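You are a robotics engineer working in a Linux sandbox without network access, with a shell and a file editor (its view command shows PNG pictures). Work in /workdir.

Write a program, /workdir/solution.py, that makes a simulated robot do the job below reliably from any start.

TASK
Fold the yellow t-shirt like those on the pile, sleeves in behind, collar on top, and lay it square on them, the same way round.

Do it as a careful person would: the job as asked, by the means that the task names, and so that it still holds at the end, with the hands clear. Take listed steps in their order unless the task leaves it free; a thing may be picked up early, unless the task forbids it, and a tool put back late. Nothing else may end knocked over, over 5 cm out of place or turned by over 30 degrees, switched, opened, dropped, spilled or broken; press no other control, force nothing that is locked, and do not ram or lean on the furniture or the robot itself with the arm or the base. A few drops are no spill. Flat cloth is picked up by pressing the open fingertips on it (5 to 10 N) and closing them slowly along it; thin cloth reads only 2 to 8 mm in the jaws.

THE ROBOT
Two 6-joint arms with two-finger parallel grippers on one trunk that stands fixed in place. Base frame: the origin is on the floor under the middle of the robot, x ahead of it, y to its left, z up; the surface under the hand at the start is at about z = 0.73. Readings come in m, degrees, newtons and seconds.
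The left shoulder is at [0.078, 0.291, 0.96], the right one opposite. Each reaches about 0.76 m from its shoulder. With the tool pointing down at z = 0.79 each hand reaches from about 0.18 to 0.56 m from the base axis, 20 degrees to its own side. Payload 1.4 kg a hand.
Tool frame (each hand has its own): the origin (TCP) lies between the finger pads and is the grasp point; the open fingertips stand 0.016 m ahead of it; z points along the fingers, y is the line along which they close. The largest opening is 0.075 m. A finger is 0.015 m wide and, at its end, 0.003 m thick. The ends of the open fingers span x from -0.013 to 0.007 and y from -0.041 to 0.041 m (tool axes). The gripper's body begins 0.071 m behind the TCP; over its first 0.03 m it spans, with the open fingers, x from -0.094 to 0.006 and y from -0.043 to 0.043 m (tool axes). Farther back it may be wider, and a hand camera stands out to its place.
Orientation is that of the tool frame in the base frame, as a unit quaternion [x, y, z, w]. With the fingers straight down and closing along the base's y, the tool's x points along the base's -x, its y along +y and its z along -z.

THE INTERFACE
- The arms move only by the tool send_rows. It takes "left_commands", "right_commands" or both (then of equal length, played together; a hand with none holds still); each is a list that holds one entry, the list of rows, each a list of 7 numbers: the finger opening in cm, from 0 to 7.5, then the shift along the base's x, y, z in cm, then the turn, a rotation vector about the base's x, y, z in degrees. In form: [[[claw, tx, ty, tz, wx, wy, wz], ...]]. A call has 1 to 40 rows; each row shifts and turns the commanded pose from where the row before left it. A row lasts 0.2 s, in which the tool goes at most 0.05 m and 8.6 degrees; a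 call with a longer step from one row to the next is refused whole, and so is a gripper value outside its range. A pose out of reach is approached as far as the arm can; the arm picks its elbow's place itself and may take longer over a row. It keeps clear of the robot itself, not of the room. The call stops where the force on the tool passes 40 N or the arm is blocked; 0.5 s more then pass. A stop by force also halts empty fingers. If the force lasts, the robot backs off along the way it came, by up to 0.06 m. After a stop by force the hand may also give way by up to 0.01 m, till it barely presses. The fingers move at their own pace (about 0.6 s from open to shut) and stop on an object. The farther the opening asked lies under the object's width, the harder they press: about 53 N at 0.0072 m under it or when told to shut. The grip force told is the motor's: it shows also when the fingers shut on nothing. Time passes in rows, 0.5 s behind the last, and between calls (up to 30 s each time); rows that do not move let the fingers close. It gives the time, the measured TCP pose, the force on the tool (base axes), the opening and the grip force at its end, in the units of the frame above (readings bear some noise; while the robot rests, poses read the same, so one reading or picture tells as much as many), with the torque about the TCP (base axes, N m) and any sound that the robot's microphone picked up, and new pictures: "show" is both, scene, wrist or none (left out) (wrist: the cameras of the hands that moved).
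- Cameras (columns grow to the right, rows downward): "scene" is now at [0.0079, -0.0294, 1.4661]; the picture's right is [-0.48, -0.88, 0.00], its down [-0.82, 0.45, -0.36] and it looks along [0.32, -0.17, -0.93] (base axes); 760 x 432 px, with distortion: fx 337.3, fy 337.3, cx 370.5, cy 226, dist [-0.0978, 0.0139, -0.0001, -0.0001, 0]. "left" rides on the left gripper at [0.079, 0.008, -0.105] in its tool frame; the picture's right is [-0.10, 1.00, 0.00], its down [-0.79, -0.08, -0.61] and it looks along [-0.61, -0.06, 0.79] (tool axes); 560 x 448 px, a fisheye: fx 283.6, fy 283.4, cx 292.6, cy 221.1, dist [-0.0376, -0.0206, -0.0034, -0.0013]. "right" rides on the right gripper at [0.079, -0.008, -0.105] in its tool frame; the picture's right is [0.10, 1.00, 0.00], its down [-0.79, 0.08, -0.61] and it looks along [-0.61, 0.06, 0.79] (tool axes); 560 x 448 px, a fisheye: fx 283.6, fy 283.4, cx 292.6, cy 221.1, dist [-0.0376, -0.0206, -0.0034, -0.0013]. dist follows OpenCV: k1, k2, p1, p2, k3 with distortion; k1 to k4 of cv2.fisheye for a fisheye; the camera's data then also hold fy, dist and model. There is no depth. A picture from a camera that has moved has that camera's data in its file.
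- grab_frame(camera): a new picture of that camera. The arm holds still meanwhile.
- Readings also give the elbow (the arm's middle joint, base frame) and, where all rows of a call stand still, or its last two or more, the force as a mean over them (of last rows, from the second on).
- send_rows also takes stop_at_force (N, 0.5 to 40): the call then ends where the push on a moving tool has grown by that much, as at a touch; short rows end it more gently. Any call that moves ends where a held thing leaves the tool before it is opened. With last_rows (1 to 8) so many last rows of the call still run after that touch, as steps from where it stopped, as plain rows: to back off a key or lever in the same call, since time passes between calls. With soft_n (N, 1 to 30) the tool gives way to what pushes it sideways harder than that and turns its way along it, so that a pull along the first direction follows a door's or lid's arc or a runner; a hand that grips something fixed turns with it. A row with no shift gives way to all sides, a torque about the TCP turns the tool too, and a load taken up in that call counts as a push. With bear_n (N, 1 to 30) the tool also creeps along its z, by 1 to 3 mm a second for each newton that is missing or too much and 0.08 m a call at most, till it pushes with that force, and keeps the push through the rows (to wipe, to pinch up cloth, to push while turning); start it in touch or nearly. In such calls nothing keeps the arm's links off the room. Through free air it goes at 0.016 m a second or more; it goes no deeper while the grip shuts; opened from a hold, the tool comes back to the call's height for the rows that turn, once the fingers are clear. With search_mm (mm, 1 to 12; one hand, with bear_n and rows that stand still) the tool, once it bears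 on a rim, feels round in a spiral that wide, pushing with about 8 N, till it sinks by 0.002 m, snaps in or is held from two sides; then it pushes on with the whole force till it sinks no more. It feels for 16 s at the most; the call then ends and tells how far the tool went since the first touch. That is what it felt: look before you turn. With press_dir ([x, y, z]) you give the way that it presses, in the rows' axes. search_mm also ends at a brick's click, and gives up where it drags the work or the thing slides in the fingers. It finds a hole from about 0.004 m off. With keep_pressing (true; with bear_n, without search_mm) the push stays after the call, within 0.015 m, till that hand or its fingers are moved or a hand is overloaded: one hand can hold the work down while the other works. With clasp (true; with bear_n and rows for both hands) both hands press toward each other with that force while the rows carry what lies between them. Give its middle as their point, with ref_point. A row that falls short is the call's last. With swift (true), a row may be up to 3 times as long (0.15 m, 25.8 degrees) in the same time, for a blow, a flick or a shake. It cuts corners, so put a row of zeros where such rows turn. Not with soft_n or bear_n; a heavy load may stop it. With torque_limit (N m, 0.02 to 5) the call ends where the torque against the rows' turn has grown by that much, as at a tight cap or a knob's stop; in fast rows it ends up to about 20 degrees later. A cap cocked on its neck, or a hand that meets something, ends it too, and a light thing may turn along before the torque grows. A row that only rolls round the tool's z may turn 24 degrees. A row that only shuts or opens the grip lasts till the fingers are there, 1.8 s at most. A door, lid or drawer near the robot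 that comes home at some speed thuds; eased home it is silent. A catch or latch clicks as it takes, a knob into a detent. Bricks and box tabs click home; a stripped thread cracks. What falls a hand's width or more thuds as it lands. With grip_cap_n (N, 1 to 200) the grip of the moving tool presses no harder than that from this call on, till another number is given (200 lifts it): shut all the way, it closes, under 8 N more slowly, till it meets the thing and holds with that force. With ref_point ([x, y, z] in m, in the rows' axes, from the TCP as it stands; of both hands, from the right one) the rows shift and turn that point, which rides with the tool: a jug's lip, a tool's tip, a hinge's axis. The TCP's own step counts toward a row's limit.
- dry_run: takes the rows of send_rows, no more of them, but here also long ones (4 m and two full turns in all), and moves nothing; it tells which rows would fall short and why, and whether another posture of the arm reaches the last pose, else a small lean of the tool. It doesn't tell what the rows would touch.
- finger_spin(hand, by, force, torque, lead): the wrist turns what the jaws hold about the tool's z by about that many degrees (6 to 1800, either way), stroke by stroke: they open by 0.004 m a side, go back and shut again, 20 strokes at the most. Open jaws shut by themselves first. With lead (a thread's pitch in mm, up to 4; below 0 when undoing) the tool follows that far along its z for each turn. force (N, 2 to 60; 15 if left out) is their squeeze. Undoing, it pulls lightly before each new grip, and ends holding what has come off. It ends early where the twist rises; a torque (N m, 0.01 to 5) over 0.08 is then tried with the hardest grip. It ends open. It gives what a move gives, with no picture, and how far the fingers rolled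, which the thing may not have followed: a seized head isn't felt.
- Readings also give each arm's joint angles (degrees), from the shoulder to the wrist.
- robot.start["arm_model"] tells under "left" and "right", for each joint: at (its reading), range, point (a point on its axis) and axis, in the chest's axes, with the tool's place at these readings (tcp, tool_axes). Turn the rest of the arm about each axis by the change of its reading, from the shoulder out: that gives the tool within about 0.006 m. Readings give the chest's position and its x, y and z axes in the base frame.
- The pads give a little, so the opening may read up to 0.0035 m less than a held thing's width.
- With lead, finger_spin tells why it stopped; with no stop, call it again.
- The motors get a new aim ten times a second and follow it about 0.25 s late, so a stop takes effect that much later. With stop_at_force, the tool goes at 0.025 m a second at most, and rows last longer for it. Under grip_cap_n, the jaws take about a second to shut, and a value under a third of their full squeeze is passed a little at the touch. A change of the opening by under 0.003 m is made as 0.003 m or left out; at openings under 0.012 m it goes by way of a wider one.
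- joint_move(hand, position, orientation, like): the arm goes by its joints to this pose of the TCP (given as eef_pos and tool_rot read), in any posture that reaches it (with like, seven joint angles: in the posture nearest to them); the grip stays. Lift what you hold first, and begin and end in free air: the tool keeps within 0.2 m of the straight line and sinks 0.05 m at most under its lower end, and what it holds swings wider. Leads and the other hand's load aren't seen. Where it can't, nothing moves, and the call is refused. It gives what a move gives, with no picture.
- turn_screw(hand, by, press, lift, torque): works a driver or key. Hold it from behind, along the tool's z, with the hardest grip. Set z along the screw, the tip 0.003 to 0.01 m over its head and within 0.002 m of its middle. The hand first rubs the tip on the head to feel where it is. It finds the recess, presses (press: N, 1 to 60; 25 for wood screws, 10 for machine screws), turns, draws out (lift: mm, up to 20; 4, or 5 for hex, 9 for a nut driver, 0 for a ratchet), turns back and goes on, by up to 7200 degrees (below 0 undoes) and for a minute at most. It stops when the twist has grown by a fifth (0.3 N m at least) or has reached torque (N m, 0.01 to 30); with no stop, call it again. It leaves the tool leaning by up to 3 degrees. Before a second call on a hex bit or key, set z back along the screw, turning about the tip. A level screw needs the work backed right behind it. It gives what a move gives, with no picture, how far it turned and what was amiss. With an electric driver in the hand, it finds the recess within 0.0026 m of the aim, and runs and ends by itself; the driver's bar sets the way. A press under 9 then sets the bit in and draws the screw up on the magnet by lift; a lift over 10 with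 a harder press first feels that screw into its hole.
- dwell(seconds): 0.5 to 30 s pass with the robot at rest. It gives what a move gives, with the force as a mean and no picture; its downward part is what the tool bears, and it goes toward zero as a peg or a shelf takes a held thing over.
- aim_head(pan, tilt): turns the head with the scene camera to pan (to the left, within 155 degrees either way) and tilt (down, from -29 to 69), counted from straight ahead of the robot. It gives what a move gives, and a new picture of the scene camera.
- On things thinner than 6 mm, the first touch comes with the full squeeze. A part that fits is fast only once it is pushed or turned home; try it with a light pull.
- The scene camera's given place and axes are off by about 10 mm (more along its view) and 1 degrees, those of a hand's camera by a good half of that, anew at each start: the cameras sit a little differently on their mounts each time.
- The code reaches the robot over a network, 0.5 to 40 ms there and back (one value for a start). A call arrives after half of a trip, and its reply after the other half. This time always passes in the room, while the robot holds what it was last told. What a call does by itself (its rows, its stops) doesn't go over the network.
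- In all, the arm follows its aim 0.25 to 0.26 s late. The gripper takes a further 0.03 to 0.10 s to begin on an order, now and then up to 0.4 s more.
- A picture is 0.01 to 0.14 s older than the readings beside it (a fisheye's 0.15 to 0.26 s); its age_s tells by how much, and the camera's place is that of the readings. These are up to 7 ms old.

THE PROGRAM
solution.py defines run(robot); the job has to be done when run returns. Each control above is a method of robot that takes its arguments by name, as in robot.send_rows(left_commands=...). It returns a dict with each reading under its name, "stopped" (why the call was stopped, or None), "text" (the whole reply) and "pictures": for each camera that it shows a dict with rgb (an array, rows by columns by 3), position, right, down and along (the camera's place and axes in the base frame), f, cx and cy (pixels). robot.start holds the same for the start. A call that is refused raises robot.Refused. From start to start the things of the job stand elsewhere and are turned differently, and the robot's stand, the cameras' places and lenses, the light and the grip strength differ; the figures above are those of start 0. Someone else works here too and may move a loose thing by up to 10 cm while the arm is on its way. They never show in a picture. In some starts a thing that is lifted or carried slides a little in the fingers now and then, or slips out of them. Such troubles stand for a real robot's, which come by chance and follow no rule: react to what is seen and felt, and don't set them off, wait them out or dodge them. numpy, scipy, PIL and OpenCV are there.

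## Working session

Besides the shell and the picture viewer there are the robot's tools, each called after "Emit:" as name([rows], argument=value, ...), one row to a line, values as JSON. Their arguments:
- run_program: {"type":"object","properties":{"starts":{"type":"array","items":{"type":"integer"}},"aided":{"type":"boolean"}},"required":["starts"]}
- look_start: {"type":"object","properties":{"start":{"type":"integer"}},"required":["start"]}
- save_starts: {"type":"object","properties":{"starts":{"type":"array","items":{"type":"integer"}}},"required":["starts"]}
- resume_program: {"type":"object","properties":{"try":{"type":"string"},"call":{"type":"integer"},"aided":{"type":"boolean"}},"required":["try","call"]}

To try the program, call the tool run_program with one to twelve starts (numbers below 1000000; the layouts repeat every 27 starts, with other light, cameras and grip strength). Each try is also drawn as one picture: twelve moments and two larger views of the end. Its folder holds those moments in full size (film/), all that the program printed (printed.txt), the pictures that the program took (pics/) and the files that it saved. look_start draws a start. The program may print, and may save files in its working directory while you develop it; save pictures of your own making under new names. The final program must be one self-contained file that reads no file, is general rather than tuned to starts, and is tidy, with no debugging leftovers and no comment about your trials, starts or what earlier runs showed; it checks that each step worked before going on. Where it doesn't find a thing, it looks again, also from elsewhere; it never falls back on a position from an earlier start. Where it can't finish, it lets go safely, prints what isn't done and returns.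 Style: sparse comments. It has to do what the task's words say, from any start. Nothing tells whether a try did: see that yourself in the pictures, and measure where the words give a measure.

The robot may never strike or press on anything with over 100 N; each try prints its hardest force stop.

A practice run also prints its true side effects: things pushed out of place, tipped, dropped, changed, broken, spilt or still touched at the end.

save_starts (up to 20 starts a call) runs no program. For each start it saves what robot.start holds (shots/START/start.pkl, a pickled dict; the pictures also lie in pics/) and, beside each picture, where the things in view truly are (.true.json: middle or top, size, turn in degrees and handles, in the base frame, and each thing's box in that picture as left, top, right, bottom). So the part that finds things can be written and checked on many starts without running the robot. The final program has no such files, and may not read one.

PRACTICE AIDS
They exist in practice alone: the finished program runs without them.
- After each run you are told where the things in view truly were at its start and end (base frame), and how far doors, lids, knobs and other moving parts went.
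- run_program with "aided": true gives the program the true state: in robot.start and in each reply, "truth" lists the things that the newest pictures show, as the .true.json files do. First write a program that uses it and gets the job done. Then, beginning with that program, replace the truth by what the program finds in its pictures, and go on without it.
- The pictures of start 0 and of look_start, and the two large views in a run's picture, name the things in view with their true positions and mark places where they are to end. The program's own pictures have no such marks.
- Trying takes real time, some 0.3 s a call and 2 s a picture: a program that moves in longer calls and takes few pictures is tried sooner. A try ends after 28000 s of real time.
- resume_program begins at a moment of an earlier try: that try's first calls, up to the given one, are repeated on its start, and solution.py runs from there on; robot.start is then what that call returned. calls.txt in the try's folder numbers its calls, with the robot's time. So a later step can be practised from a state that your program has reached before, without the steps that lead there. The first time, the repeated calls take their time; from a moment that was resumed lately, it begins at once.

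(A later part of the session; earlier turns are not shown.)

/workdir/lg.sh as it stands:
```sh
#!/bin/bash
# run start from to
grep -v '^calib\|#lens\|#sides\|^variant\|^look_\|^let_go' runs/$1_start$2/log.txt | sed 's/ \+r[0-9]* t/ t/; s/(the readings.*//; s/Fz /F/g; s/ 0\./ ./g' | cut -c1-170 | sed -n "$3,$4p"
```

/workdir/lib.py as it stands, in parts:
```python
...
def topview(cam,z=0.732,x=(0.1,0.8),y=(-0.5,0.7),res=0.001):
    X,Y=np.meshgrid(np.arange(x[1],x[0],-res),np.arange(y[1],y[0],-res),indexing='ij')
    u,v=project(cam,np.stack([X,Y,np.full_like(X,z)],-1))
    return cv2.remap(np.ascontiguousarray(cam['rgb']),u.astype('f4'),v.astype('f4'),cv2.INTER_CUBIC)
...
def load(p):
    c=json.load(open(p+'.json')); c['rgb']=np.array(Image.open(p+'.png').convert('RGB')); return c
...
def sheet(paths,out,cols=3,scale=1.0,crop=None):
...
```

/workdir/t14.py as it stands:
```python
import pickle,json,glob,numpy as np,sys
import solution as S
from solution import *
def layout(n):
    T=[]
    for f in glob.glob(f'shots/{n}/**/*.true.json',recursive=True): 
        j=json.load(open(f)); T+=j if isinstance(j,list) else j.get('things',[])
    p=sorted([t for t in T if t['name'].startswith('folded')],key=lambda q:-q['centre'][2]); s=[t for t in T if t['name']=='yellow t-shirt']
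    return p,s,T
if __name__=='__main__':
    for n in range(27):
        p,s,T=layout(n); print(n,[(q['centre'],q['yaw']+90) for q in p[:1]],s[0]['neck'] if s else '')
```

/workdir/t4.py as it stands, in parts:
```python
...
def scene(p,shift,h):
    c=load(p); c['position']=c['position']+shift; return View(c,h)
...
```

View /workdir/v/a.png

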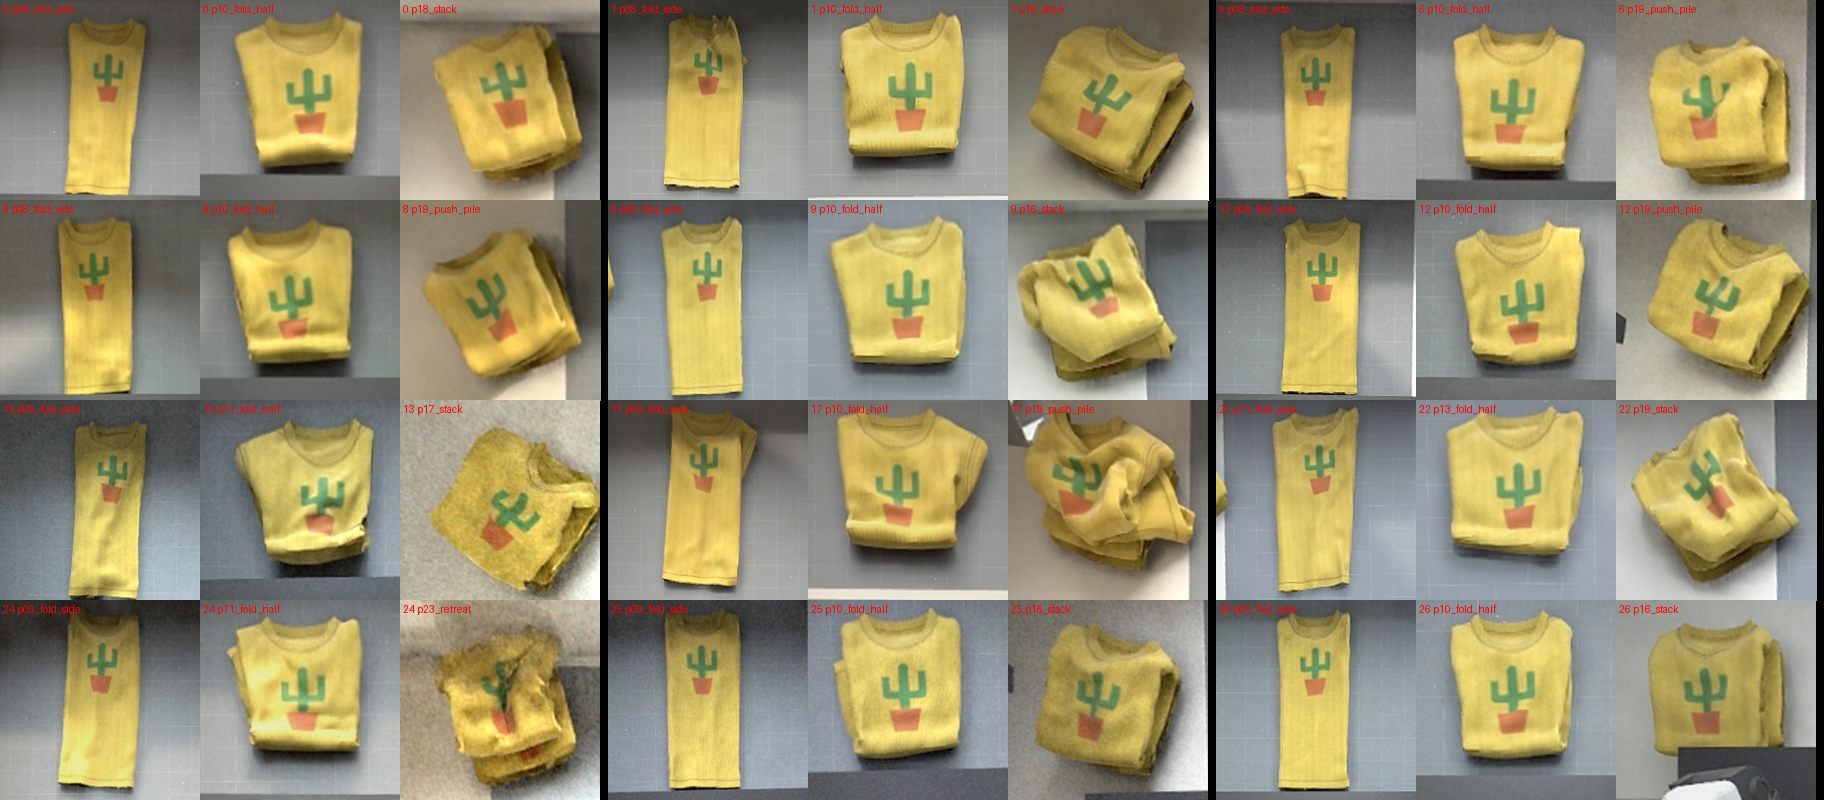

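```bash
cd /workdir && cat sk.py; python3 sk.py 031; cat lib.py | head -40; python3 - <<'E'
import lib,glob,numpy as np
from PIL import Image, ImageDraw
def norm(a):
    a=a.astype(float); return np.clip((a/np.percentile(a,98))**0.8*235,0,255).astype('u1')
W=Image.new('RGB',(1800,600))
S=[0,1,6,8,9,12,13,17,22,24,25,26]
for i,s in enumerate(S):
    p=sorted(glob.glob(f'runs/031_start{s}/p*look_fold_side_scene.png'))[0]
    c=lib.load(p[:-4]); c['position']=np.array(c['position'])+c['eye']; m=[t for t in c['truth'] if t['name']=='yellow t-shirt'][0]['centre']; w=.23
    im=Image.fromarray(norm(lib.topview(c,z=.735,x=(m[0]-w,m[0]+w),y=(m[1]-w,m[1]+w),res=2*w/300))); ImageDraw.Draw(im).text((3,3),str(s),fill='red'); W.paste(im,(i%6*300,i//6*300))
W.save('v/b.png')
E
```

```text
import sys,glob,json,re,numpy as np,solution as S
def tt(p): return [t for t in json.load(open(p))['truth'] if t['name']=='yellow t-shirt'][0]
def fr(t):
    c=np.array(t['corners']); c=c[np.argsort(c[:,0])]; m=c[:2].mean(0); F=S.Frame(m,S.heading_of(c[2:].mean(0)-m)); n=F.local(c[:2]); n=n[np.argsort(-n[:,1])]; f=F.local(c[2:]); f=f[np.argsort(-f[:,1])]; return F,n*1000,f*1000
for run in sys.argv[1].split(','):
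  for d in sorted(glob.glob(f'runs/{run}_start*')):
    try: a=tt(sorted(glob.glob(d+'/p*look_fold_side_scene.json'))[-1]); b=tt(sorted(glob.glob(d+'/p*look_fold_half_scene.json'))[-1])
    except Exception: continue
    F,n,f=fr(a); G,n2,f2=fr(b); h1=F.local(np.array(a['own_corners'][:2]))*1000; h2=G.local(np.array(b['own_corners'][:2]))*1000
    L=open(d+'/log.txt').read(); L=L[L.index('#strip'):L.index('look_fold_half')]; st=re.search(r'#strip \[(.*?),(.*?),.*?\] (\S+)',L)
    E=[np.array(re.findall(r'e\[(.*?),(.*?),(.*?)\]',l),float) for l in L.split('\n') if re.match('pinch|lift|fold_half',l) and l.count('e[')==2]
    rot=re.findall(r'd \[.*,(.*?)\] rot \[.*?,(.*?),',L)
    print(d[5:].ljust(12),'skew %3d  foldangle %5.1f turn %5.1f (est-true %4.1f) nearw %d farw %d hemw %d->%d'%(h2[:,1].mean()-h1[:,1].mean(),np.degrees(np.arctan2(n2[1,0]-n2[0,0],n2[0,1]-n2[1,1])),G.heading-F.heading,float(st[3])-F.heading,n2[0,1]-n2[1,1],f2[0,1]-f2[1,1],h1[0,1]-h1[1,1],h2[0,1]-h2[1,1]),'l-r',*[(e[0]-e[1]).astype(int).tolist() for e in (E[1],E[-2],E[-1])],rot)
031_start0   skew -12  foldangle   1.8 turn   7.6 (est-true -0.2) nearw 138 farw 190 hemw -6->58 l-r [2, 2, -10] [0, 8, 8] [3, -4, 2] [('5', '-1'), ('0', '0')]
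031_start1   skew  -1  foldangle  -0.1 turn  -1.4 (est-true -3.2) nearw 155 farw 168 hemw 47->79 l-r [1, -3, -1] [2, -3, 5] [1, -8, -1] [('2', '3'), ('1', '2')]
031_start12  skew   1  foldangle  -2.8 turn   4.4 (est-true -1.3) nearw 150 farw 180 hemw 43->99 l-r [7, -3, -3] [0, 8, 4] [0, -2, 0] [('3', '-4'), ('5', '-1')]
031_start13  skew  27  foldangle   0.0 turn   8.2 (est-true  1.1) nearw 141 farw 199 hemw 14->94 l-r [4, 0, -4] [-2, 12, 3] [1, -1, 0] [('3', '-1'), ('0', '3')]
031_start17  skew  10  foldangle   2.3 turn   0.8 (est-true -1.6) nearw 157 farw 219 hemw 74->82 l-r [-3, 1, -8] [2, -3, -7] [4, -1, -1] [('4', '-3'), ('-2', '2')]
031_start22  skew -25  foldangle  -3.6 turn  -1.6 (est-true  0.5) nearw 163 farw 196 hemw 44->69 l-r [-1, -9, 3] [1, -7, -4] [-2, -12, -4] [('1', '3'), ('2', '2')]
031_start24  skew  15  foldangle  -7.6 turn   4.8 (est-true -0.3) nearw 154 farw 178 hemw 52->96 l-r [3, 0, -6] [-1, 1, -1] [1, -5, 1] [('-1', '0'), ('3', '2')]
031_start25  skew  11  foldangle  -0.7 turn   2.8 (est-true  0.8) nearw 150 farw 169 hemw 42->65 l-r [-1, 3, -5] [-3, 7, 1] [2, -3, 3] [('4', '-2'), ('1', '0')]
031_start26  skew   5  foldangle  -2.6 turn   0.6 (est-true -0.1) nearw 143 farw 175 hemw 26->83 l-r [7, 5, -1] [2, 14, 15] [8, 3, 14] [('2', '-1'), ('4', '0')]
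031_start6   skew -15  foldangle  -0.3 turn  -1.2 (est-true -1.0) nearw 144 farw 189 hemw -8->60 l-r [0, -2, 2] [5, 5, 2] [1, -6, 0] [('1', '0'), ('1', '1')]
031_start8   skew  11  foldangle  -2.3 turn   5.0 (est-true  1.5) nearw 145 farw 179 hemw 27->92 l-r [-1, 5, -5] [-4, 7, 3] [1, -2, 2] [('4', '-1'), ('4', '3')]
031_start9   skew -21  foldangle  -5.4 turn   1.4 (est-true -1.3) nearw 145 farw 185 hemw 32->49 l-r [1, 1, 4] [2, 1, 2] [1, -5, 4] [('2', '1'), ('4', '1')]
import numpy as np, cv2, json, pickle
from PIL import Image
def project(cam, P):
    P=np.asarray(P,float); d=P-np.asarray(cam['position'])
    x=d@np.asarray(cam['right']); y=d@np.asarray(cam['down']); z=d@np.asarray(cam['along'])
    k=cam['dist']
    if cam['model']=='fisheye':
        r=np.hypot(x,y)+1e-12; th=np.arctan2(r,z); t2=th*th
        td=th*(1+t2*(k[0]+t2*(k[1]+t2*(k[2]+t2*k[3])))); u=td*x/r; v=td*y/r; ok=th<1.2
    else:
        zz=np.maximum(z,1e-6); a=x/zz; b=y/zz; r2=a*a+b*b; s=1+r2*(k[0]+r2*(k[1]+r2*k[4]))
        u=a*s+2*k[2]*a*b+k[3]*(r2+2*a*a); v=b*s+k[2]*(r2+2*b*b)+2*k[3]*a*b; ok=(z>0)&(r2<3.5)
    return np.where(ok,cam['f']*u+cam['cx'],-9), np.where(ok,cam['fy']*v+cam['cy'],-9)
def topview(cam,z=0.732,x=(0.1,0.8),y=(-0.5,0.7),res=0.001):
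    X,Y=np.meshgrid(np.arange(x[1],x[0],-res),np.arange(y[1],y[0],-res),indexing='ij')
    u,v=project(cam,np.stack([X,Y,np.full_like(X,z)],-1))
    return cv2.remap(np.ascontiguousarray(cam['rgb']),u.astype('f4'),v.astype('f4'),cv2.INTER_CUBIC)
def grid(im,x,y,res,step=0.05):
    im=im.copy()
    for gx in np.arange(np.ceil(x[0]/step),x[1]/step)*step:
        r=int(round((x[1]-gx)/res)); im[min(r,im.shape[0]-1),::6]=(255,0,255); cv2.putText(im,'%.2f'%gx,(0,r),0,0.4,(255,0,0))
    for gy in np.arange(np.ceil(y[0]/step),y[1]/step)*step:
        c=int(round((y[1]-gy)/res)); im[::6,min(c,im.shape[1]-1)]=(255,0,255); cv2.putText(im,'%.2f'%gy,(c,12),0,0.35,(255,0,0))
    return im
def load(p):
    c=json.load(open(p+'.json')); c['rgb']=np.array(Image.open(p+'.png').convert('RGB')); return c
def ray(cam,u,v):
    p=np.array([[[u,v]]],float); K=np.array([[cam['f'],0,cam['cx']],[0,cam['fy'],cam['cy']],[0,0,1]])
    if cam['model']=='fisheye': q=cv2.fisheye.undistortPoints(p,K,np.array(cam['dist'],float))[0,0]
    else: q=cv2.undistortPoints(p,K,np.array(cam['dist'],float))[0,0]
    d=q[0]*np.array(cam['right'])+q[1]*np.array(cam['down'])+np.array(cam['along']); return d/np.linalg.norm(d)
def sheet(paths,out,cols=3,scale=1.0,crop=None):
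    from PIL import ImageDraw
    ims=[]
    for p in paths:
        im=Image.open(p).convert('RGB')
        if crop and 'scene' in p or crop and 'film' in p: im=im.crop(crop)
        im=im.resize((int(im.width*scale),int(im.height*scale)),Image.BICUBIC); ImageDraw.Draw(im).text((3,3),p.split('/')[-1],fill='red'); ims.append(im)
    w=max(i.width for i in ims);h=max(i.height for i in ims)
    W=Image.new('RGB',(w*cols,h*((len(ims)+cols-1)//cols)))
```

View /workdir/v/b.png

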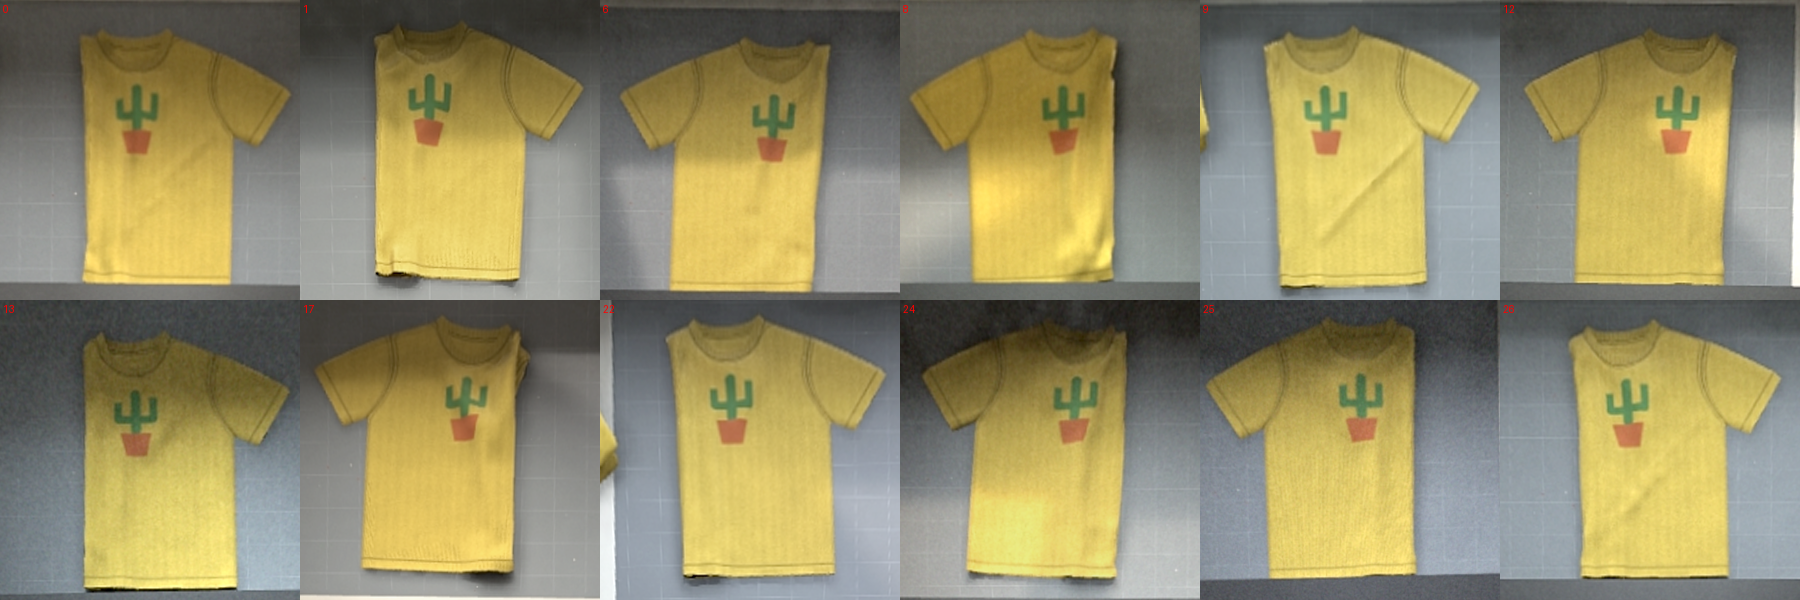

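```bash
cd /workdir && for s in 0 1 6 8 9 12 13 17 22 24 25 26; do echo "== $s"; grep -h '#effort\|#pile \[' runs/031_start$s/log.txt | cut -c1-260; grep '^stack' runs/031_start$s/log.txt | tail -2 | head -1 | cut -c18-200; done; cat t19.py
```

```text
== 0
  #effort [[1729.391,1065.228,1145.823,1157.219,1740.618],[0.0,0.03,0.045,0.06,0.075]]
  #pile [0.48,0.349,0.73] 14.727 0.030
  #effort [[1254.952],[0.0]]
  #pile [0.49,0.319,0.73] 19.693 0
r1526 t130.3 | l 0.478 0.366 0.798 (19 13 -36) e[3,1,6] Fz 2 g 6.0/9 | r 0.518 0.305 0.806 (12 47 71) e[1,1,12] Fz 1 g 7.3/8
== 1
  #effort [[214.285],[0.0]]
  #pile [0.497,0.359,0.73] -26.977 0
r1603 t115.6 | l 0.530 0.396 0.800 (-26 14 -14) e[0,2,8] Fz 0 g 6.1/43 | r 0.488 0.328 0.801 (-25 17 69) e[-1,2,5] Fz 3 g 5.4/54
== 6
  #effort [[16319.406,873.983,623.575],[0.0,0.03,0.045]]
  #pile [0.398,0.445,0.73] 4.606 0.045
  #effort [[417.951],[0.0]]
  #pile [0.396,0.403,0.73] 4.056 0
r1609 t133.4 | l 0.412 0.464 0.797 (3 13 -34) e[1,3,4] Fz 1 g 6.9/12 | r 0.425 0.367 0.802 (0 32 74) e[-1,0,8] Fz 1 g 7.2/11
== 8
  #effort [[733.932,632.789,617.884],[0.0,0.03,0.045]]
  #pile [0.382,0.385,0.73] 23.269 0.045
  #effort [[463.06],[0.0]]
  #pile [0.401,0.339,0.73] 25.029 0
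r1410 t127.1 | l 0.394 0.382 0.796 (23 13 -34) e[0,3,3] Fz 1 g 6.2/57 | r 0.434 0.310 0.798 (23 33 65) e[-4,0,5] Fz 2 g 4.8/56
== 9
  #effort [[370.544],[0.0]]
  #pile [0.52,0.26,0.73] 15.727 0
r2024 t128.4 | l 0.522 0.304 0.797 (15 11 -34) e[-2,1,5] Fz 1 g 2.3/54 | r 0.556 0.201 0.798 (14 33 63) e[-1,2,8] Fz 2 g 7.2/7
== 12
  #effort [[121482.141,33661.276,10395.623,940.331,504.403],[0.0,0.03,0.045,0.06,0.075]]
  #pile [0.414,0.485,0.73] -23.965 0.075
  #effort [[240.562],[0.0]]
  #pile [0.384,0.42,0.73] -28.081 0
r1810 t139.6 | l 0.411 0.468 0.798 (-28 16 -29) e[0,6,5] Fz 1 g 7.0/16 | r 0.377 0.398 0.804 (-29 9 77) e[-3,2,10] Fz 1 g 7.4/7
== 13
  #effort [[215.472],[0.0]]
  #pile [0.374,0.414,0.73] -32.362 0
r1865 t130.9 | l 0.415 0.463 0.797 (-31 8 -25) e[-3,3,3] Fz 1 g 7.0/16 | r 0.364 0.398 0.803 (-31 9 75) e[-3,-1,7] Fz 2 g 6.5/10
== 17
  #effort [[187569.125,75896.786,38965.325,14532.229,2478.059,747.589],[0.0,0.03,0.045,0.06,0.075,0.09]]
  #pile [0.511,0.464,0.73] -12.412 0.090
  #effort [[296.33],[0.0]]
  #pile [0.485,0.376,0.73] -17.125 0
r1628 t133.8 | l 0.487 0.442 0.803 (-17 11 -20) e[-5,9,11] Fz 1 g 5.9/8 | r 0.465 0.355 0.822 (-14 26 78) e[-6,10,25] Fz 5 g 7.7/14
== 22
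  #effort [[1031.724,1091.91],[0.0,0.03]]
  #pile [0.513,0.278,0.73] 32.234 0
r2273 t148.4 | l 0.478 0.331 0.789 (30 12 -33) e[-3,-2,-3] Fz 0 g 3.4/55 | r 0.543 0.236 0.795 (23 45 65) e[-3,-2,5] Fz 2 g 7.5/15
== 24
  #effort [[411540.243,258981.968,196618.551,143372.993,99102.037,63482.253,36278.513,17246.638,5990.581,2183.12,1730.28,1574.441,1677.174],[0.0,0.03,0.045,0.06,0.075,0.09,0.105,0.12,0.135,0.15,0.165,0.18,0.195]]
  #pile [0.562,0.459,0.73] 1.593 0.180
  #effort [[24294.886,9514.305],[0.0,0.03]]
  #pile [0.595,0.296,0.73] 18.184 0.030
  #pile [0.596,0.277,0.73] 19.105 0
r1813 t157.9 | l 0.580 0.339 0.811 (18 27 -49) e[0,-1,17] Fz 0 g 6.3/10 | r 0.616 0.249 0.813 (7 58 65) e[-5,-3,12] Fz 2 g 7.9/16
== 25
  #effort [[428.901],[0.0]]
  #pile [0.328,0.466,0.73] -11.970 0
r1737 t125.1 | l 0.348 0.504 0.796 (-11 10 -33) e[-3,3,2] Fz 0 g 5.7/56 | r 0.324 0.418 0.805 (-13 13 77) e[1,2,10] Fz 4 g 6.5/7
== 26
  #effort [[357.654],[0.0]]
  #pile [0.279,0.428,0.73] 4.883 0
r1390 t116.0 | l 0.274 0.476 0.798 (4 -5 -32) e[-4,5,4] Fz 2 g 6.8/20 | r 0.288 0.395 0.805 (5 13 63) e[-2,3,11] Fz 2 g 7.6/10
from t15 import *
import sys
class J(Job):
    def __init__(s,w): s.arms=type('a',(),{'drift':{h:np.array([0.0,0,0]) for h in SIDE}}); s.room=Room(s.arms.drift,w,Frame((0,0),0)); s.home=None; s.mark=Frame((0.4,0),0)
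    def cloth(s,h): return np.array([[0],[0.09]])
S.note=lambda *a:None
V={'M':dict(grip=0.11),'N':dict(grip=0.06,lay=((.085,.13),(.05,.09),(.015,.045),(0,.022)))}
def f(n):
    p,s,T=layout(n); P=Frame(p[0]['centre'],p[0]['yaw']+90); out='%2d (%.3f %.3f) %3d w%.3f'%(n,*P.origin[:2],P.heading,wall_of(T))
    for k,v in V.items():
        j=J(wall_of(T)); j.__dict__.update(v); j.mark=Frame((0.35,min(0,P.origin[1]-0.29)),0); d=j.shortfall(P); q=P.moved(0,-d); e,tilt=j.effort(q); j.room.pile=q
        a=j.room.route(j.laying(q,0.055,tilt),CARRYING)
        out+=' | %s e%5d d %.3f e%4d '%(k,j.effort(P)[0],d,e)+' '.join(S._fmt({h:(v-[q.heading,0,0]).round().astype(int) for h,v in b.angles.items()}) for b in (a[0],a[-1]))
    return out
print(*Pool(2).map(f,range(27)),sep='\n')
```

```bash
cd /workdir && grep -n 'push_pile\|pile \[' runs/031_start24/log.txt | sed 's/#truth.*pile/pile/' | cut -c1-220; python3 - <<'E'
import lib,glob
P=sorted(glob.glob('runs/031_start24/p*scene.png')); print(P)
lib.sheet([p for p in P if 'half' in p or 'push' in p or 'look_stack' in p or 'retreat' in p],'v/b.png',cols=2,scale=1.2)
E
```

```text
3:  pile [([0.551, 0.469], 2.0), ([0.545, 0.473], 0.0)]
25:  pile [([0.551, 0.469], 2.0), ([0.545, 0.473], 0.0)]
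42:  pile [([0.551, 0.469], 2.0), ([0.545, 0.473], 0.0)]
55:  pile [([0.551, 0.469], 2.0), ([0.545, 0.473], 0.0)]
58:  #pile [0.562,0.459,0.73] 1.593 0.180
59:push_pile        r1128 t101.5 | l 0.546 0.578 0.790 (89 26 -3) e[0,-1,4] Fz 1 g 74.9/0
61:push_pile        r1141 t107.2 | l 0.562 0.387 0.749 (102 -37 -7) e[8,12,14] Fz 4 g 74.9/0
62:push_pile        r1144 t109.7 | l 0.551 0.420 0.870 (90 15 -3) e[-1,-1,-9] Fz -1 g 74.9/0
63:look_push_pile   r1149 t112.6 | l 0.354 0.342 1.080 (0 50 0) e[5,1,0] Fz 0 g 74.9/0 | r 0.350 -0.314 1.082 (0 50 0) e[1,-1,-2] Fz -2 g 29.7/0
64:  pile [([0.59, 0.298], 17.0), ([0.581, 0.312], 19.0)]
66:  #pile [0.595,0.296,0.73] 18.184 0.030
67:push_pile        r1160 t119.0 | l 0.543 0.430 0.790 (108 -22 0) e[-1,-1,1] Fz 0 g 74.9/0
69:push_pile        r1166 t122.0 | l 0.566 0.372 0.746 (111 -40 -1) e[1,7,7] Fz 1 g 74.9/0
70:push_pile        r1170 t123.7 | l 0.548 0.406 0.868 (109 -15 -1) e[-3,-2,-12] Fz -1 g 74.9/0
71:look_push_pile   r1177 t127.4 | l 0.352 0.348 1.083 (0 50 0) e[5,1,3] Fz 2 g 74.9/0 | r 0.350 -0.314 1.083 (0 50 0) e[1,-1,-1] Fz -1 g 29.7/0
72:  pile [([0.59, 0.282], 18.0), ([0.589, 0.293], 19.0)]
73:  #pile [0.596,0.277,0.73] 19.105 0
85:  pile [([0.59, 0.282], 18.0), ([0.589, 0.293], 19.0)]
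92:  pile [([0.59, 0.282], 18.0), ([0.589, 0.293], 19.0)]
99:  pile [([0.59, 0.282], 18.0), ([0.589, 0.293], 19.0)]
102:push_pile        r1923 t169.0 | l 0.596 0.186 0.894 (-74 38 16) e[-37,24,103] Fz 1 g 74.9/0
105:  pile [([0.59, 0.282], 18.0), ([0.589, 0.293], 19.0)]
['runs/031_start24/p01_look_work_scene.png', 'runs/031_start24/p06_look_fold_side_scene.png', 'runs/031_start24/p09_look_fold_side_scene.png', 'runs/031_start24/p11_look_fold_half_scene.png', 'runs/031_start24/p13_look_push_pile_scene.png', 'runs/031_start24/p15_look_push_pile_scene.png', 'runs/031_start24/p18_lift_scene.png', 'runs/031_start24/p19_stack_scene.png', 'runs/031_start24/p22_look_stack_scene.png', 'runs/031_start24/p23_look_retreat_scene.png']
```

View /workdir/v/b.png

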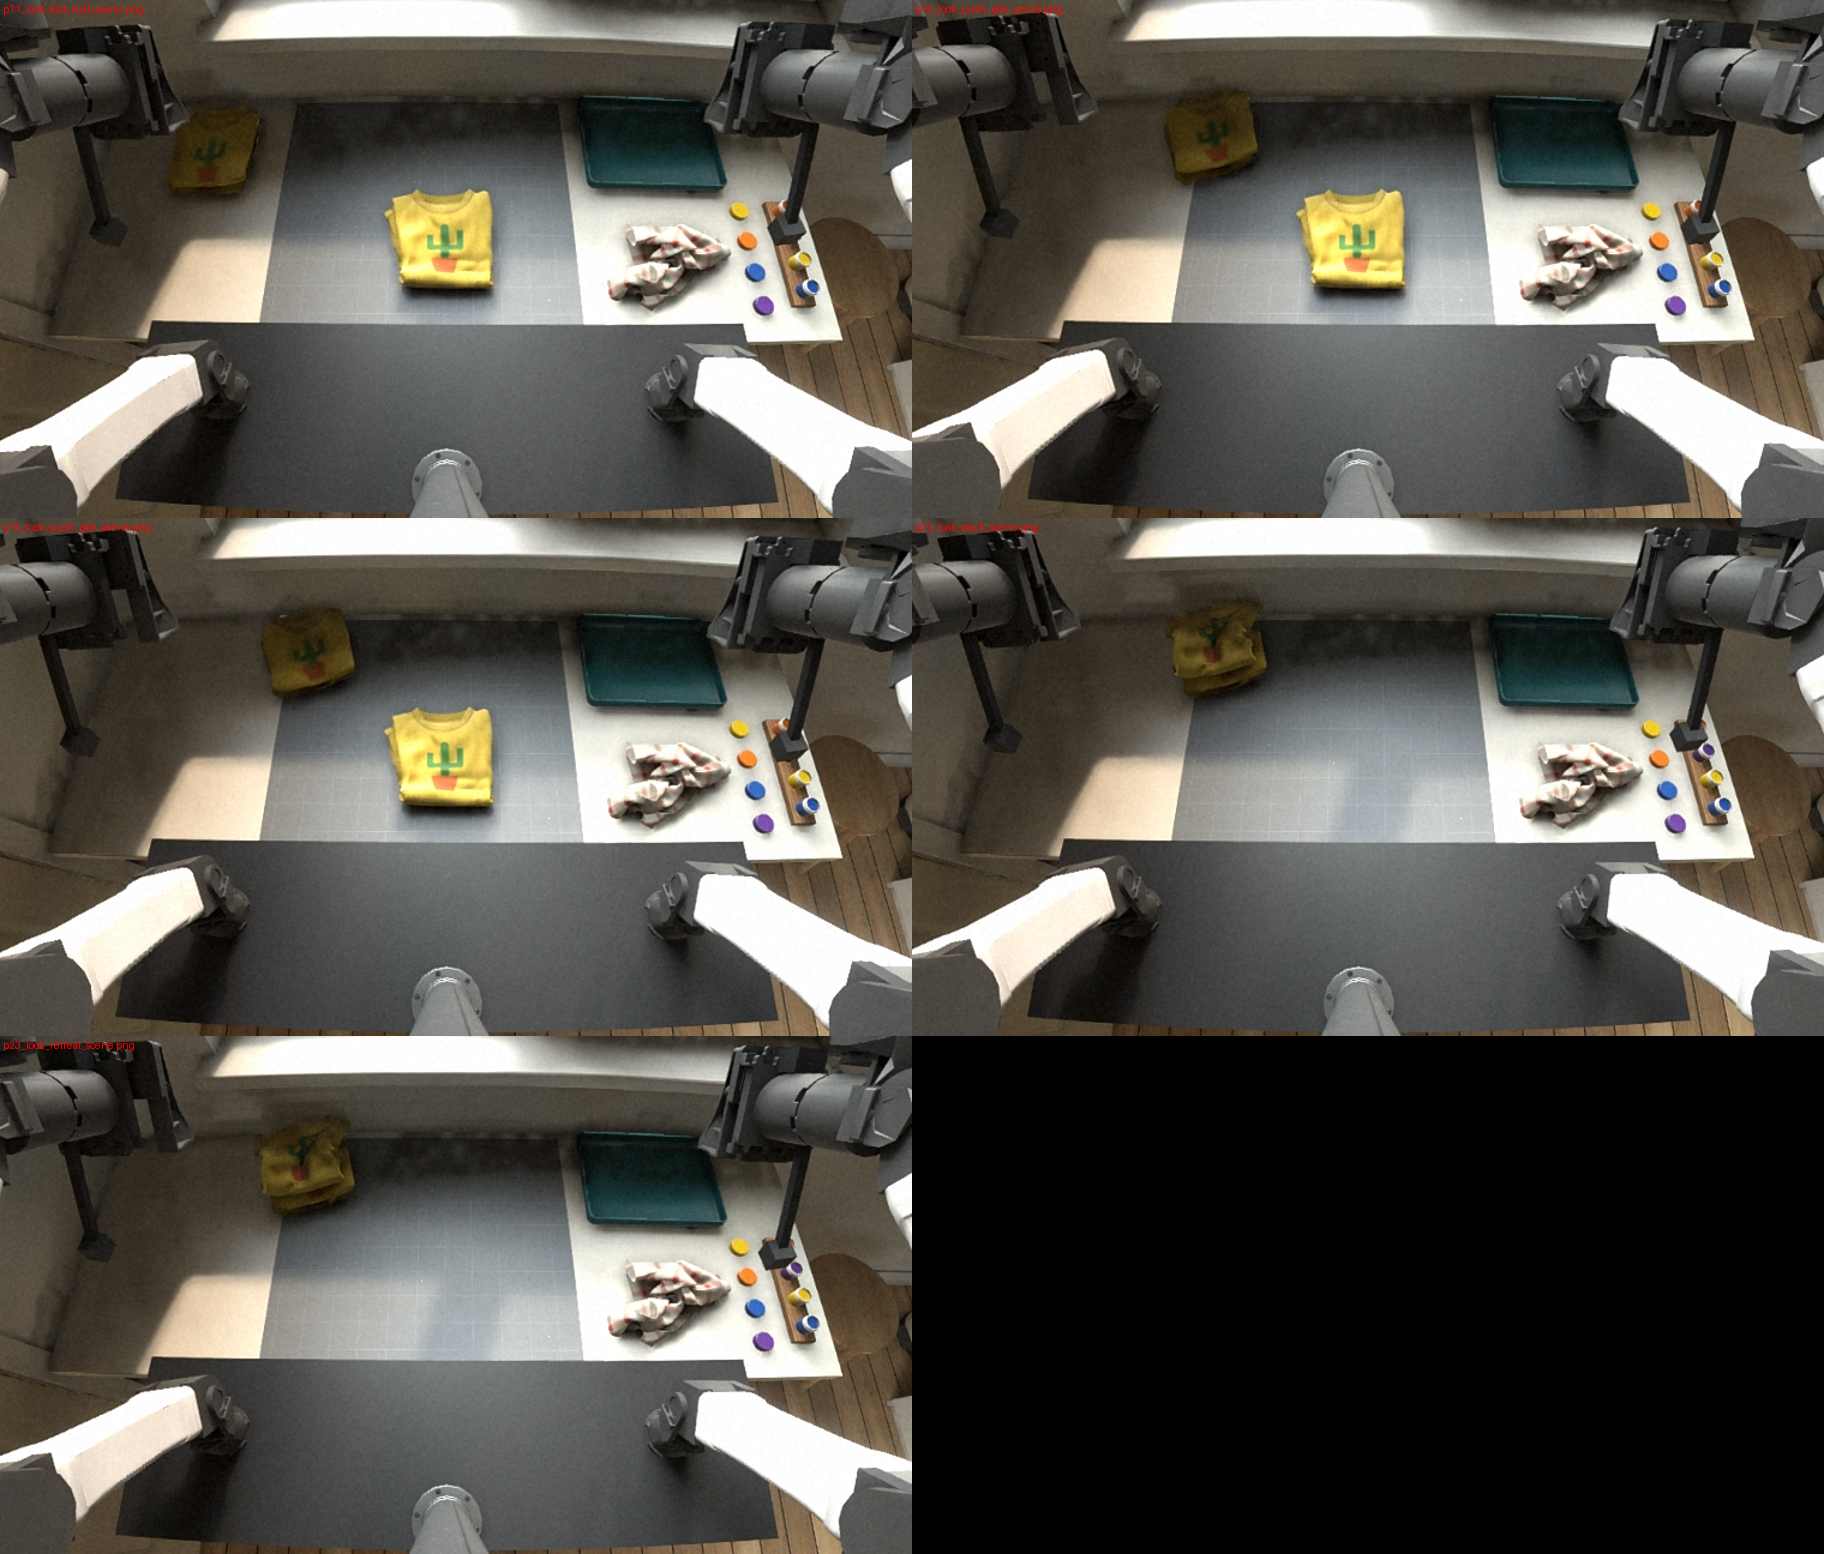

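```bash
cd /workdir && ./lg.sh 031 1 4 34; ./lg.sh 031 22 20 36
```

```text
  #side 1 right [0.282,-0.042,0.73] -10.034 [0.279,0.0,0.73] .000 n0.028 f0.348 0
fold_side t10.2 | l .319 .024 .767 (-10 -6 0) e[6,0,7] F1 g 40.0/0 | r .604 -0.169 .823 (-8 31 0) e[-5,2,4] F-0 g 40.0/0
   locate l change [2,-1] d [13,11,0] rot [0,0,2] k 1.00 n 147
fold_side t11.4 | l .312 .024 .754 (-9 -7 0) e[5,-1,6] F1 g 40.0/0
pinch t12.7 | l .312 .024 .736 (-9 -6 0) e[5,-1,2] F7 g 40.0/0
pinch t15.7 | l .312 .021 .735 (-9 -7 0) e[4,-4,3] F8 g 2.9/54
fold_side t18.1 | l .310 .025 .748 (-9 -7 -39) e[3,0,2] F0 g 2.9/54 | r .598 -0.040 .784 (-7 43 0) e[-1,1,5] F1 g 40.0/0
   locate r change [7,-4] d [16,-13,2] rot [-3,1,2] k .98 n 227
fold_side t19.6 | l .310 .025 .748 (-9 -7 -39) e[3,0,2] F-0 g 2.9/54 | r .623 -0.019 .753 (-8 43 2) e[1,-2,7] F0 g 40.0/0
pinch t20.9 | r .622 -0.017 .738 (-8 43 2) e[0,0,5] F9 g 40.0/0
pinch t23.5 | r .623 -0.017 .738 (-8 43 2) e[1,1,-1] F7 g 3.6/13
lift t27.2 | l .290 -0.105 .879 (0 -8 -39) e[2,5,-7] F-2 g 2.9/54 | r .611 -0.096 .879 (0 34 2) e[-3,1,-14] F-1 g 3.2/13
fold_side t31.1 | l .297 .072 .745 (-1 -5 -39) e[9,0,3] F1 g 2.9/54 | r .615 .079 .753 (3 49 8) e[1,-7,2] F0 g 3.2/13
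  #truth corners [[0.568,-0.226],[0.636,0.083],[0.275,0.087],[0.265,-0.132]] own [[0.272,0.031],[0.265,-0.132],[0.568,-0.226],[0.572,-0.017]] neck [0.649,-0.001] top .752
  #beyond .000
  #side -1 left [0.278,0.019,0.73] -1.696 [0.277,0.004,0.73] -1.696 n0.028 f0.350 0
fold_side t39.8 | l .590 .078 .824 (-2 32 0) e[2,3,6] F-0 g 39.2/0 | r .289 -0.053 .768 (-1 -7 0) e[1,0,3] F1 g 39.2/0
   locate r change [-1,3] d [14,-10,0] rot [0,0,3] k 1.00 n 84
fold_side t41.0 | r .291 -0.053 .754 (-1 -7 0) e[3,2,5] F1 g 39.2/0
pinch t42.4 | r .292 -0.055 .733 (-1 -6 0) e[4,1,-1] F6 g 39.2/0
pinch t44.5 | r .291 -0.052 .733 (-1 -7 0) e[3,3,1] F7 g 3.6/16
fold_side t47.0 | l .577 -0.054 .781 (-9 46 0) e[-1,2,4] F-0 g 39.2/0 | r .292 -0.055 .748 (-1 -7 39) e[3,1,3] F1 g 3.2/15
   locate l change [-1,7] d [16,19,-3] rot [-3,-3,1] k .81 n 270
fold_side t48.4 | l .613 -0.085 .755 (-9 46 0) e[3,-1,6] F1 g 39.2/0 | r .292 -0.055 .748 (-1 -7 39) e[3,0,3] F1 g 3.2/14
pinch t49.7 | l .609 -0.083 .737 (-9 45 0) e[-1,1,1] F5 g 39.2/0
pinch t51.9 | l .622 -0.089 .735 (-8 49 0) e[12,-5,20] F10 g 3.2/17
lift t55.6 | l .611 .064 .847 (-2 35 1) e[-5,0,-13] F-1 g 3.2/17 | r .290 .090 .876 (-1 -7 40) e[0,-2,0] F0 g 3.2/15
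fold_side t59.3 | l .617 -0.099 .742 (-5 51 -7) e[6,0,16] F4 g 3.2/17 | r .291 -0.067 .746 (-1 -6 40) e[5,4,3] F2 g 3.2/15
  #truth corners [[0.652,-0.057],[0.635,0.063],[0.28,0.079],[0.274,-0.087]] own [[0.276,0.026],[0.277,-0.021],[0.561,-0.1],[0.554,-0.022]] neck [0.64,-0.032] top .760 pil
  #beyond .000
  #strip [0.458,-0.005,0.73] -2.150 [[0.081,-0.081],[0.08,-0.08],[0.081,-0.081],[0.079,-0.084],[0.083,-0.069]]
fold_side t39.2 | l .604 .066 .819 (-4 32 0) e[2,3,6] F-1 g 38.5/0 | r .322 -0.090 .767 (2 -7 0) e[3,-1,4] F0 g 38.7/0
   locate r change [0,-2] d [19,-10,0] rot [0,0,-1] k 1.00 n 90
fold_side t40.5 | r .321 -0.085 .753 (2 -7 0) e[4,1,5] F1 g 38.7/0
pinch t41.8 | r .321 -0.084 .733 (2 -7 0) e[4,1,-1] F6 g 38.7/0
pinch t45.0 | r .320 -0.082 .733 (2 -7 0) e[4,3,2] F7 g 3.6/12
fold_side t47.5 | l .592 -0.066 .778 (-14 49 -1) e[0,1,4] F1 g 38.5/0 | r .320 -0.083 .748 (3 -7 39) e[3,2,2] F2 g 3.5/11
   locate l change [-1,15] d [23,30,-6] rot [-2,0,-3] k .88 n 261
fold_side t49.1 | l .622 -0.101 .758 (-15 49 0) e[-1,1,5] F3 g 38.5/0 | r .320 -0.083 .748 (3 -7 39) e[3,2,2] F1 g 3.5/11
    ! left hand out of reach, approached as far as the arm can: row 2 (row 2: the arm is stretched; short by .004 m and .0 degrees)
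  #AGAIN an arm is held up on its way
  #truth corners [[0.288,-0.135],[0.591,-0.233],[0.646,0.089],[0.285,0.056]] own [[0.291,0.0],[0.288,-0.135],[0.591,-0.233],[0.595,-0.044]] neck [0.667,-0.005] top .755 p
  #side -1 left [0.3,0.0,0.73] .216 [0.3,-0.015,0.73] .216 n0.028 f0.347 0
fold_side t58.4 | l .605 .053 .822 (-9 32 0) e[1,5,-3] F-2 g 38.5/0 | r .305 -0.077 .758 (0 -8 0) e[-3,-4,0] F0 g 39.1/0
   locate r change [-3,-10] d [18,-21,0] rot [0,1,-3] k .95 n 80
fold_side t59.7 | r .309 -0.064 .748 (0 -8 0) e[-3,-3,0] F1 g 39.1/0
pinch t61.0 | r .309 -0.064 .734 (0 -8 0) e[-3,-3,0] F7 g 39.1/0
pinch t63.9 | r .308 -0.065 .734 (0 -8 0) e[-4,-4,1] F9 g 4.9/55
```

```bash
cd /workdir && grep -h 'out of reach' runs/02[5-9]*/log.txt runs/03*/log.txt | sed 's/^ *! //' | cut -c1-230 | sed 's/approached as far as the arm can//' | awk 'NR%2==1' | head -24; cat t15.py | head -20; cat fake.py | head -60
```

```text
right hand out of reach, : row 4 (row 4: the arm would meet the robot's body; short by 0.003 m and 0.0 degrees)
right hand out of reach, : row 4 (row 4: the arm would meet the robot's body; short by 0.006 m and 0.0 degrees)
right hand out of reach, : row 4 (row 4: the arm would meet the robot's body; short by 0.007 m and 0.0 degrees)
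right hand out of reach, : row 4 (row 4: the arm would meet the robot's body; short by 0.015 m and 0.0 degrees)
right hand out of reach, : row 4 (row 4: the arm would meet the robot's body; short by 0.015 m and 2.0 degrees)
right hand out of reach, : row 1 (row 1: the arm would meet the robot's body; short by 0.02 m and 0.0 degrees)
right hand out of reach, : row 1 (row 1: the arm would meet the other arm; short by 0.01 m and 2.0 degrees)
left hand out of reach, : row 1 (row 1: the arm would meet the other arm; short by 0.035 m and 0.0 degrees)
left hand out of reach, : row 1 (row 1: the arm would meet the other arm; short by 0.035 m and 0.0 degrees)
left hand out of reach, : row 1 (row 1: the arm would meet the other arm; short by 0.036 m and 0.0 degrees)
right hand out of reach, : row 4 (row 4: the arm is stretched; short by 0.016 m and 0.0 degrees)
right hand out of reach, : row 1 (row 1: the arm would meet the other arm; short by 0.019 m and 0.0 degrees)
right hand out of reach, : row 1 (row 1: the arm would meet the other arm; short by 0.005 m and 1.0 degrees)
right hand out of reach, : row 1 (row 1: the arm would meet the other arm; short by 0.003 m and 1.0 degrees)
left hand out of reach, : row 1 (row 1: the arm would meet the other arm; short by 0.005 m and 0.0 degrees)
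left hand out of reach, : row 2 (row 2: the arm is stretched; short by 0.008 m and 0.0 degrees)
left hand out of reach, : row 17 (row 17: the arm would meet the robot's body; short by 0.003 m and 0.0 degrees)
right hand out of reach, : row 4 (row 4: the arm would meet the robot's body; short by 0.005 m and 0.0 degrees)
left hand out of reach, : row 4 (row 4: the arm would meet the robot's body; short by 0.01 m and 0.0 degrees)
right hand out of reach, : row 4 (row 4: the arm would meet the robot's body; short by 0.005 m and 0.0 degrees)
right hand out of reach, : row 4 (row 4: the arm would meet the robot's body; short by 0.005 m and 0.0 degrees)
left hand out of reach, : row 4 (row 4: the arm would meet the robot's body; short by 0.007 m and 0.0 degrees)
right hand out of reach, : row 17 (row 17: the arm would meet the robot's body; short by 0.003 m and 0.0 degrees)
right hand out of reach, : row 3 (row 3: the arm is stretched; short by 0.01 m and 1.0 degrees)
from t14 import *
from multiprocessing import Pool
def wall_of(T):
    for t in T:
        if t['name']=='checked towel': return round(t['centre'][0]+0.386,3)
        if t['name']=='teal tray': return t['centre'][0]+0.12
        if 'window handle' in t['name']: return t['centre'][0]-0.037
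    return 0.642
def ok(room,P,lean,tilt):
    room.pile=P; res=[]
    for u,z in ((0.009,0.016),(0.02,0.09)):
        st=Stop({h:P.at(u,s*0.055,PILE_HEIGHT+z) for h,s in SIDE.items()},{h:(P.heading,12,-s*35) for h,s in SIDE.items()})
        a,o,c=room.postures(st,(4,1.2,0.7)); res.append(a)
        if o>0.003 or a['right'][2]>lean+(z>0.05)*8 or max(a['right'][1],a['left'][1])>tilt+(z>0.05)*5 or max(abs(a[h][0]-P.heading) for h in SIDE)>6 or a['left'][2]>-10: return None
    return res[0]
def f(n):
    p,s,T=layout(n); P=Frame(p[0]['centre'],p[0]['yaw']+90); w=wall_of(T); room=Room({h:np.zeros(3) for h in SIDE},w,P); out='%2d %s %d wall %.3f:'%(n,P.origin[:2],P.heading,w)
    for ang in (0,15,25):
        for d in np.arange(0,0.26,0.02):
            a=ok(room,P.moved(-d*np.sin(np.radians(ang)),-d*np.cos(np.radians(ang))),60,36)
import pickle, json, sys, glob, os, time, numpy as np
from scipy.spatial.transform import Rotation as Rot
import solution as S, lib
def cam(n,pat):
    c=lib.load(sorted(glob.glob(f'/workdir/runs/022_start{n}/p*{pat}.png'))[0][:-4])
    for k in ('position','right','down','along'): c[k]=np.array(c[k])
    return c
class Fake:
    fake=1
    class Refused(Exception): pass
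    def __init__(s,n):
        s.n=n; s.start=pickle.load(open(f'/workdir/shots/{n}/start.pkl','rb')); s.st=dict(s.start); s.st['text']=''; s.st['stopped']=None; s.k=0
    def aim_head(s,**k): return s.st
    def grab_frame(s,**k): return s.st
    def send_rows(s,**k):
        st=dict(s.st)
        for h in ('left','right'):
            if h+'_commands' in k:
                p=np.array(st[h+'_eef_pos']);R=Rot.from_quat(st[h+'_tool_rot']); rows=k[h+'_commands'][0]
                assert len(rows)<=40
                for r in rows:
                    assert np.linalg.norm(r[1:4])<=5 and np.linalg.norm(r[4:])<=8.6 and 0<=r[0]<=7.5,r
                    p=p+np.array(r[1:4])/100;R=Rot.from_rotvec(r[4:],degrees=True)*R
                st[h+'_eef_pos']=p.round(5).tolist();st[h+'_tool_rot']=R.as_quat().tolist(); st[h+'_finger_gap']=max(0.006,r[0]/100)
        if k.get('show')=='scene':
            st['pictures']={'scene':cam(s.n,['start_scene','op1_park_scene','op2_park_scene','op3_park_scene'][min(s.k,3)])}; s.k+=1
        st['time']+=0.5+0.2*len(rows); s.st=st; return st
if __name__=='__main__':
    os.chdir('/tmp'); S.Job.correct=lambda *a,**k:None; S.lens_shift=lambda *a:np.zeros(3); S.Job.picture=lambda *a:()
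    for n in sys.argv[1:]:
        if os.path.exists('log.txt'): os.remove('log.txt')
        t=time.time(); S.run(Fake(int(n))); L=open('log.txt').read().split('\n')
        print(n,'cpu %.1f'%(time.time()-t),L[-2][:40],*[l[:190] for l in L if '#' in l or 'posture' in l][:24],sep='\n')
```

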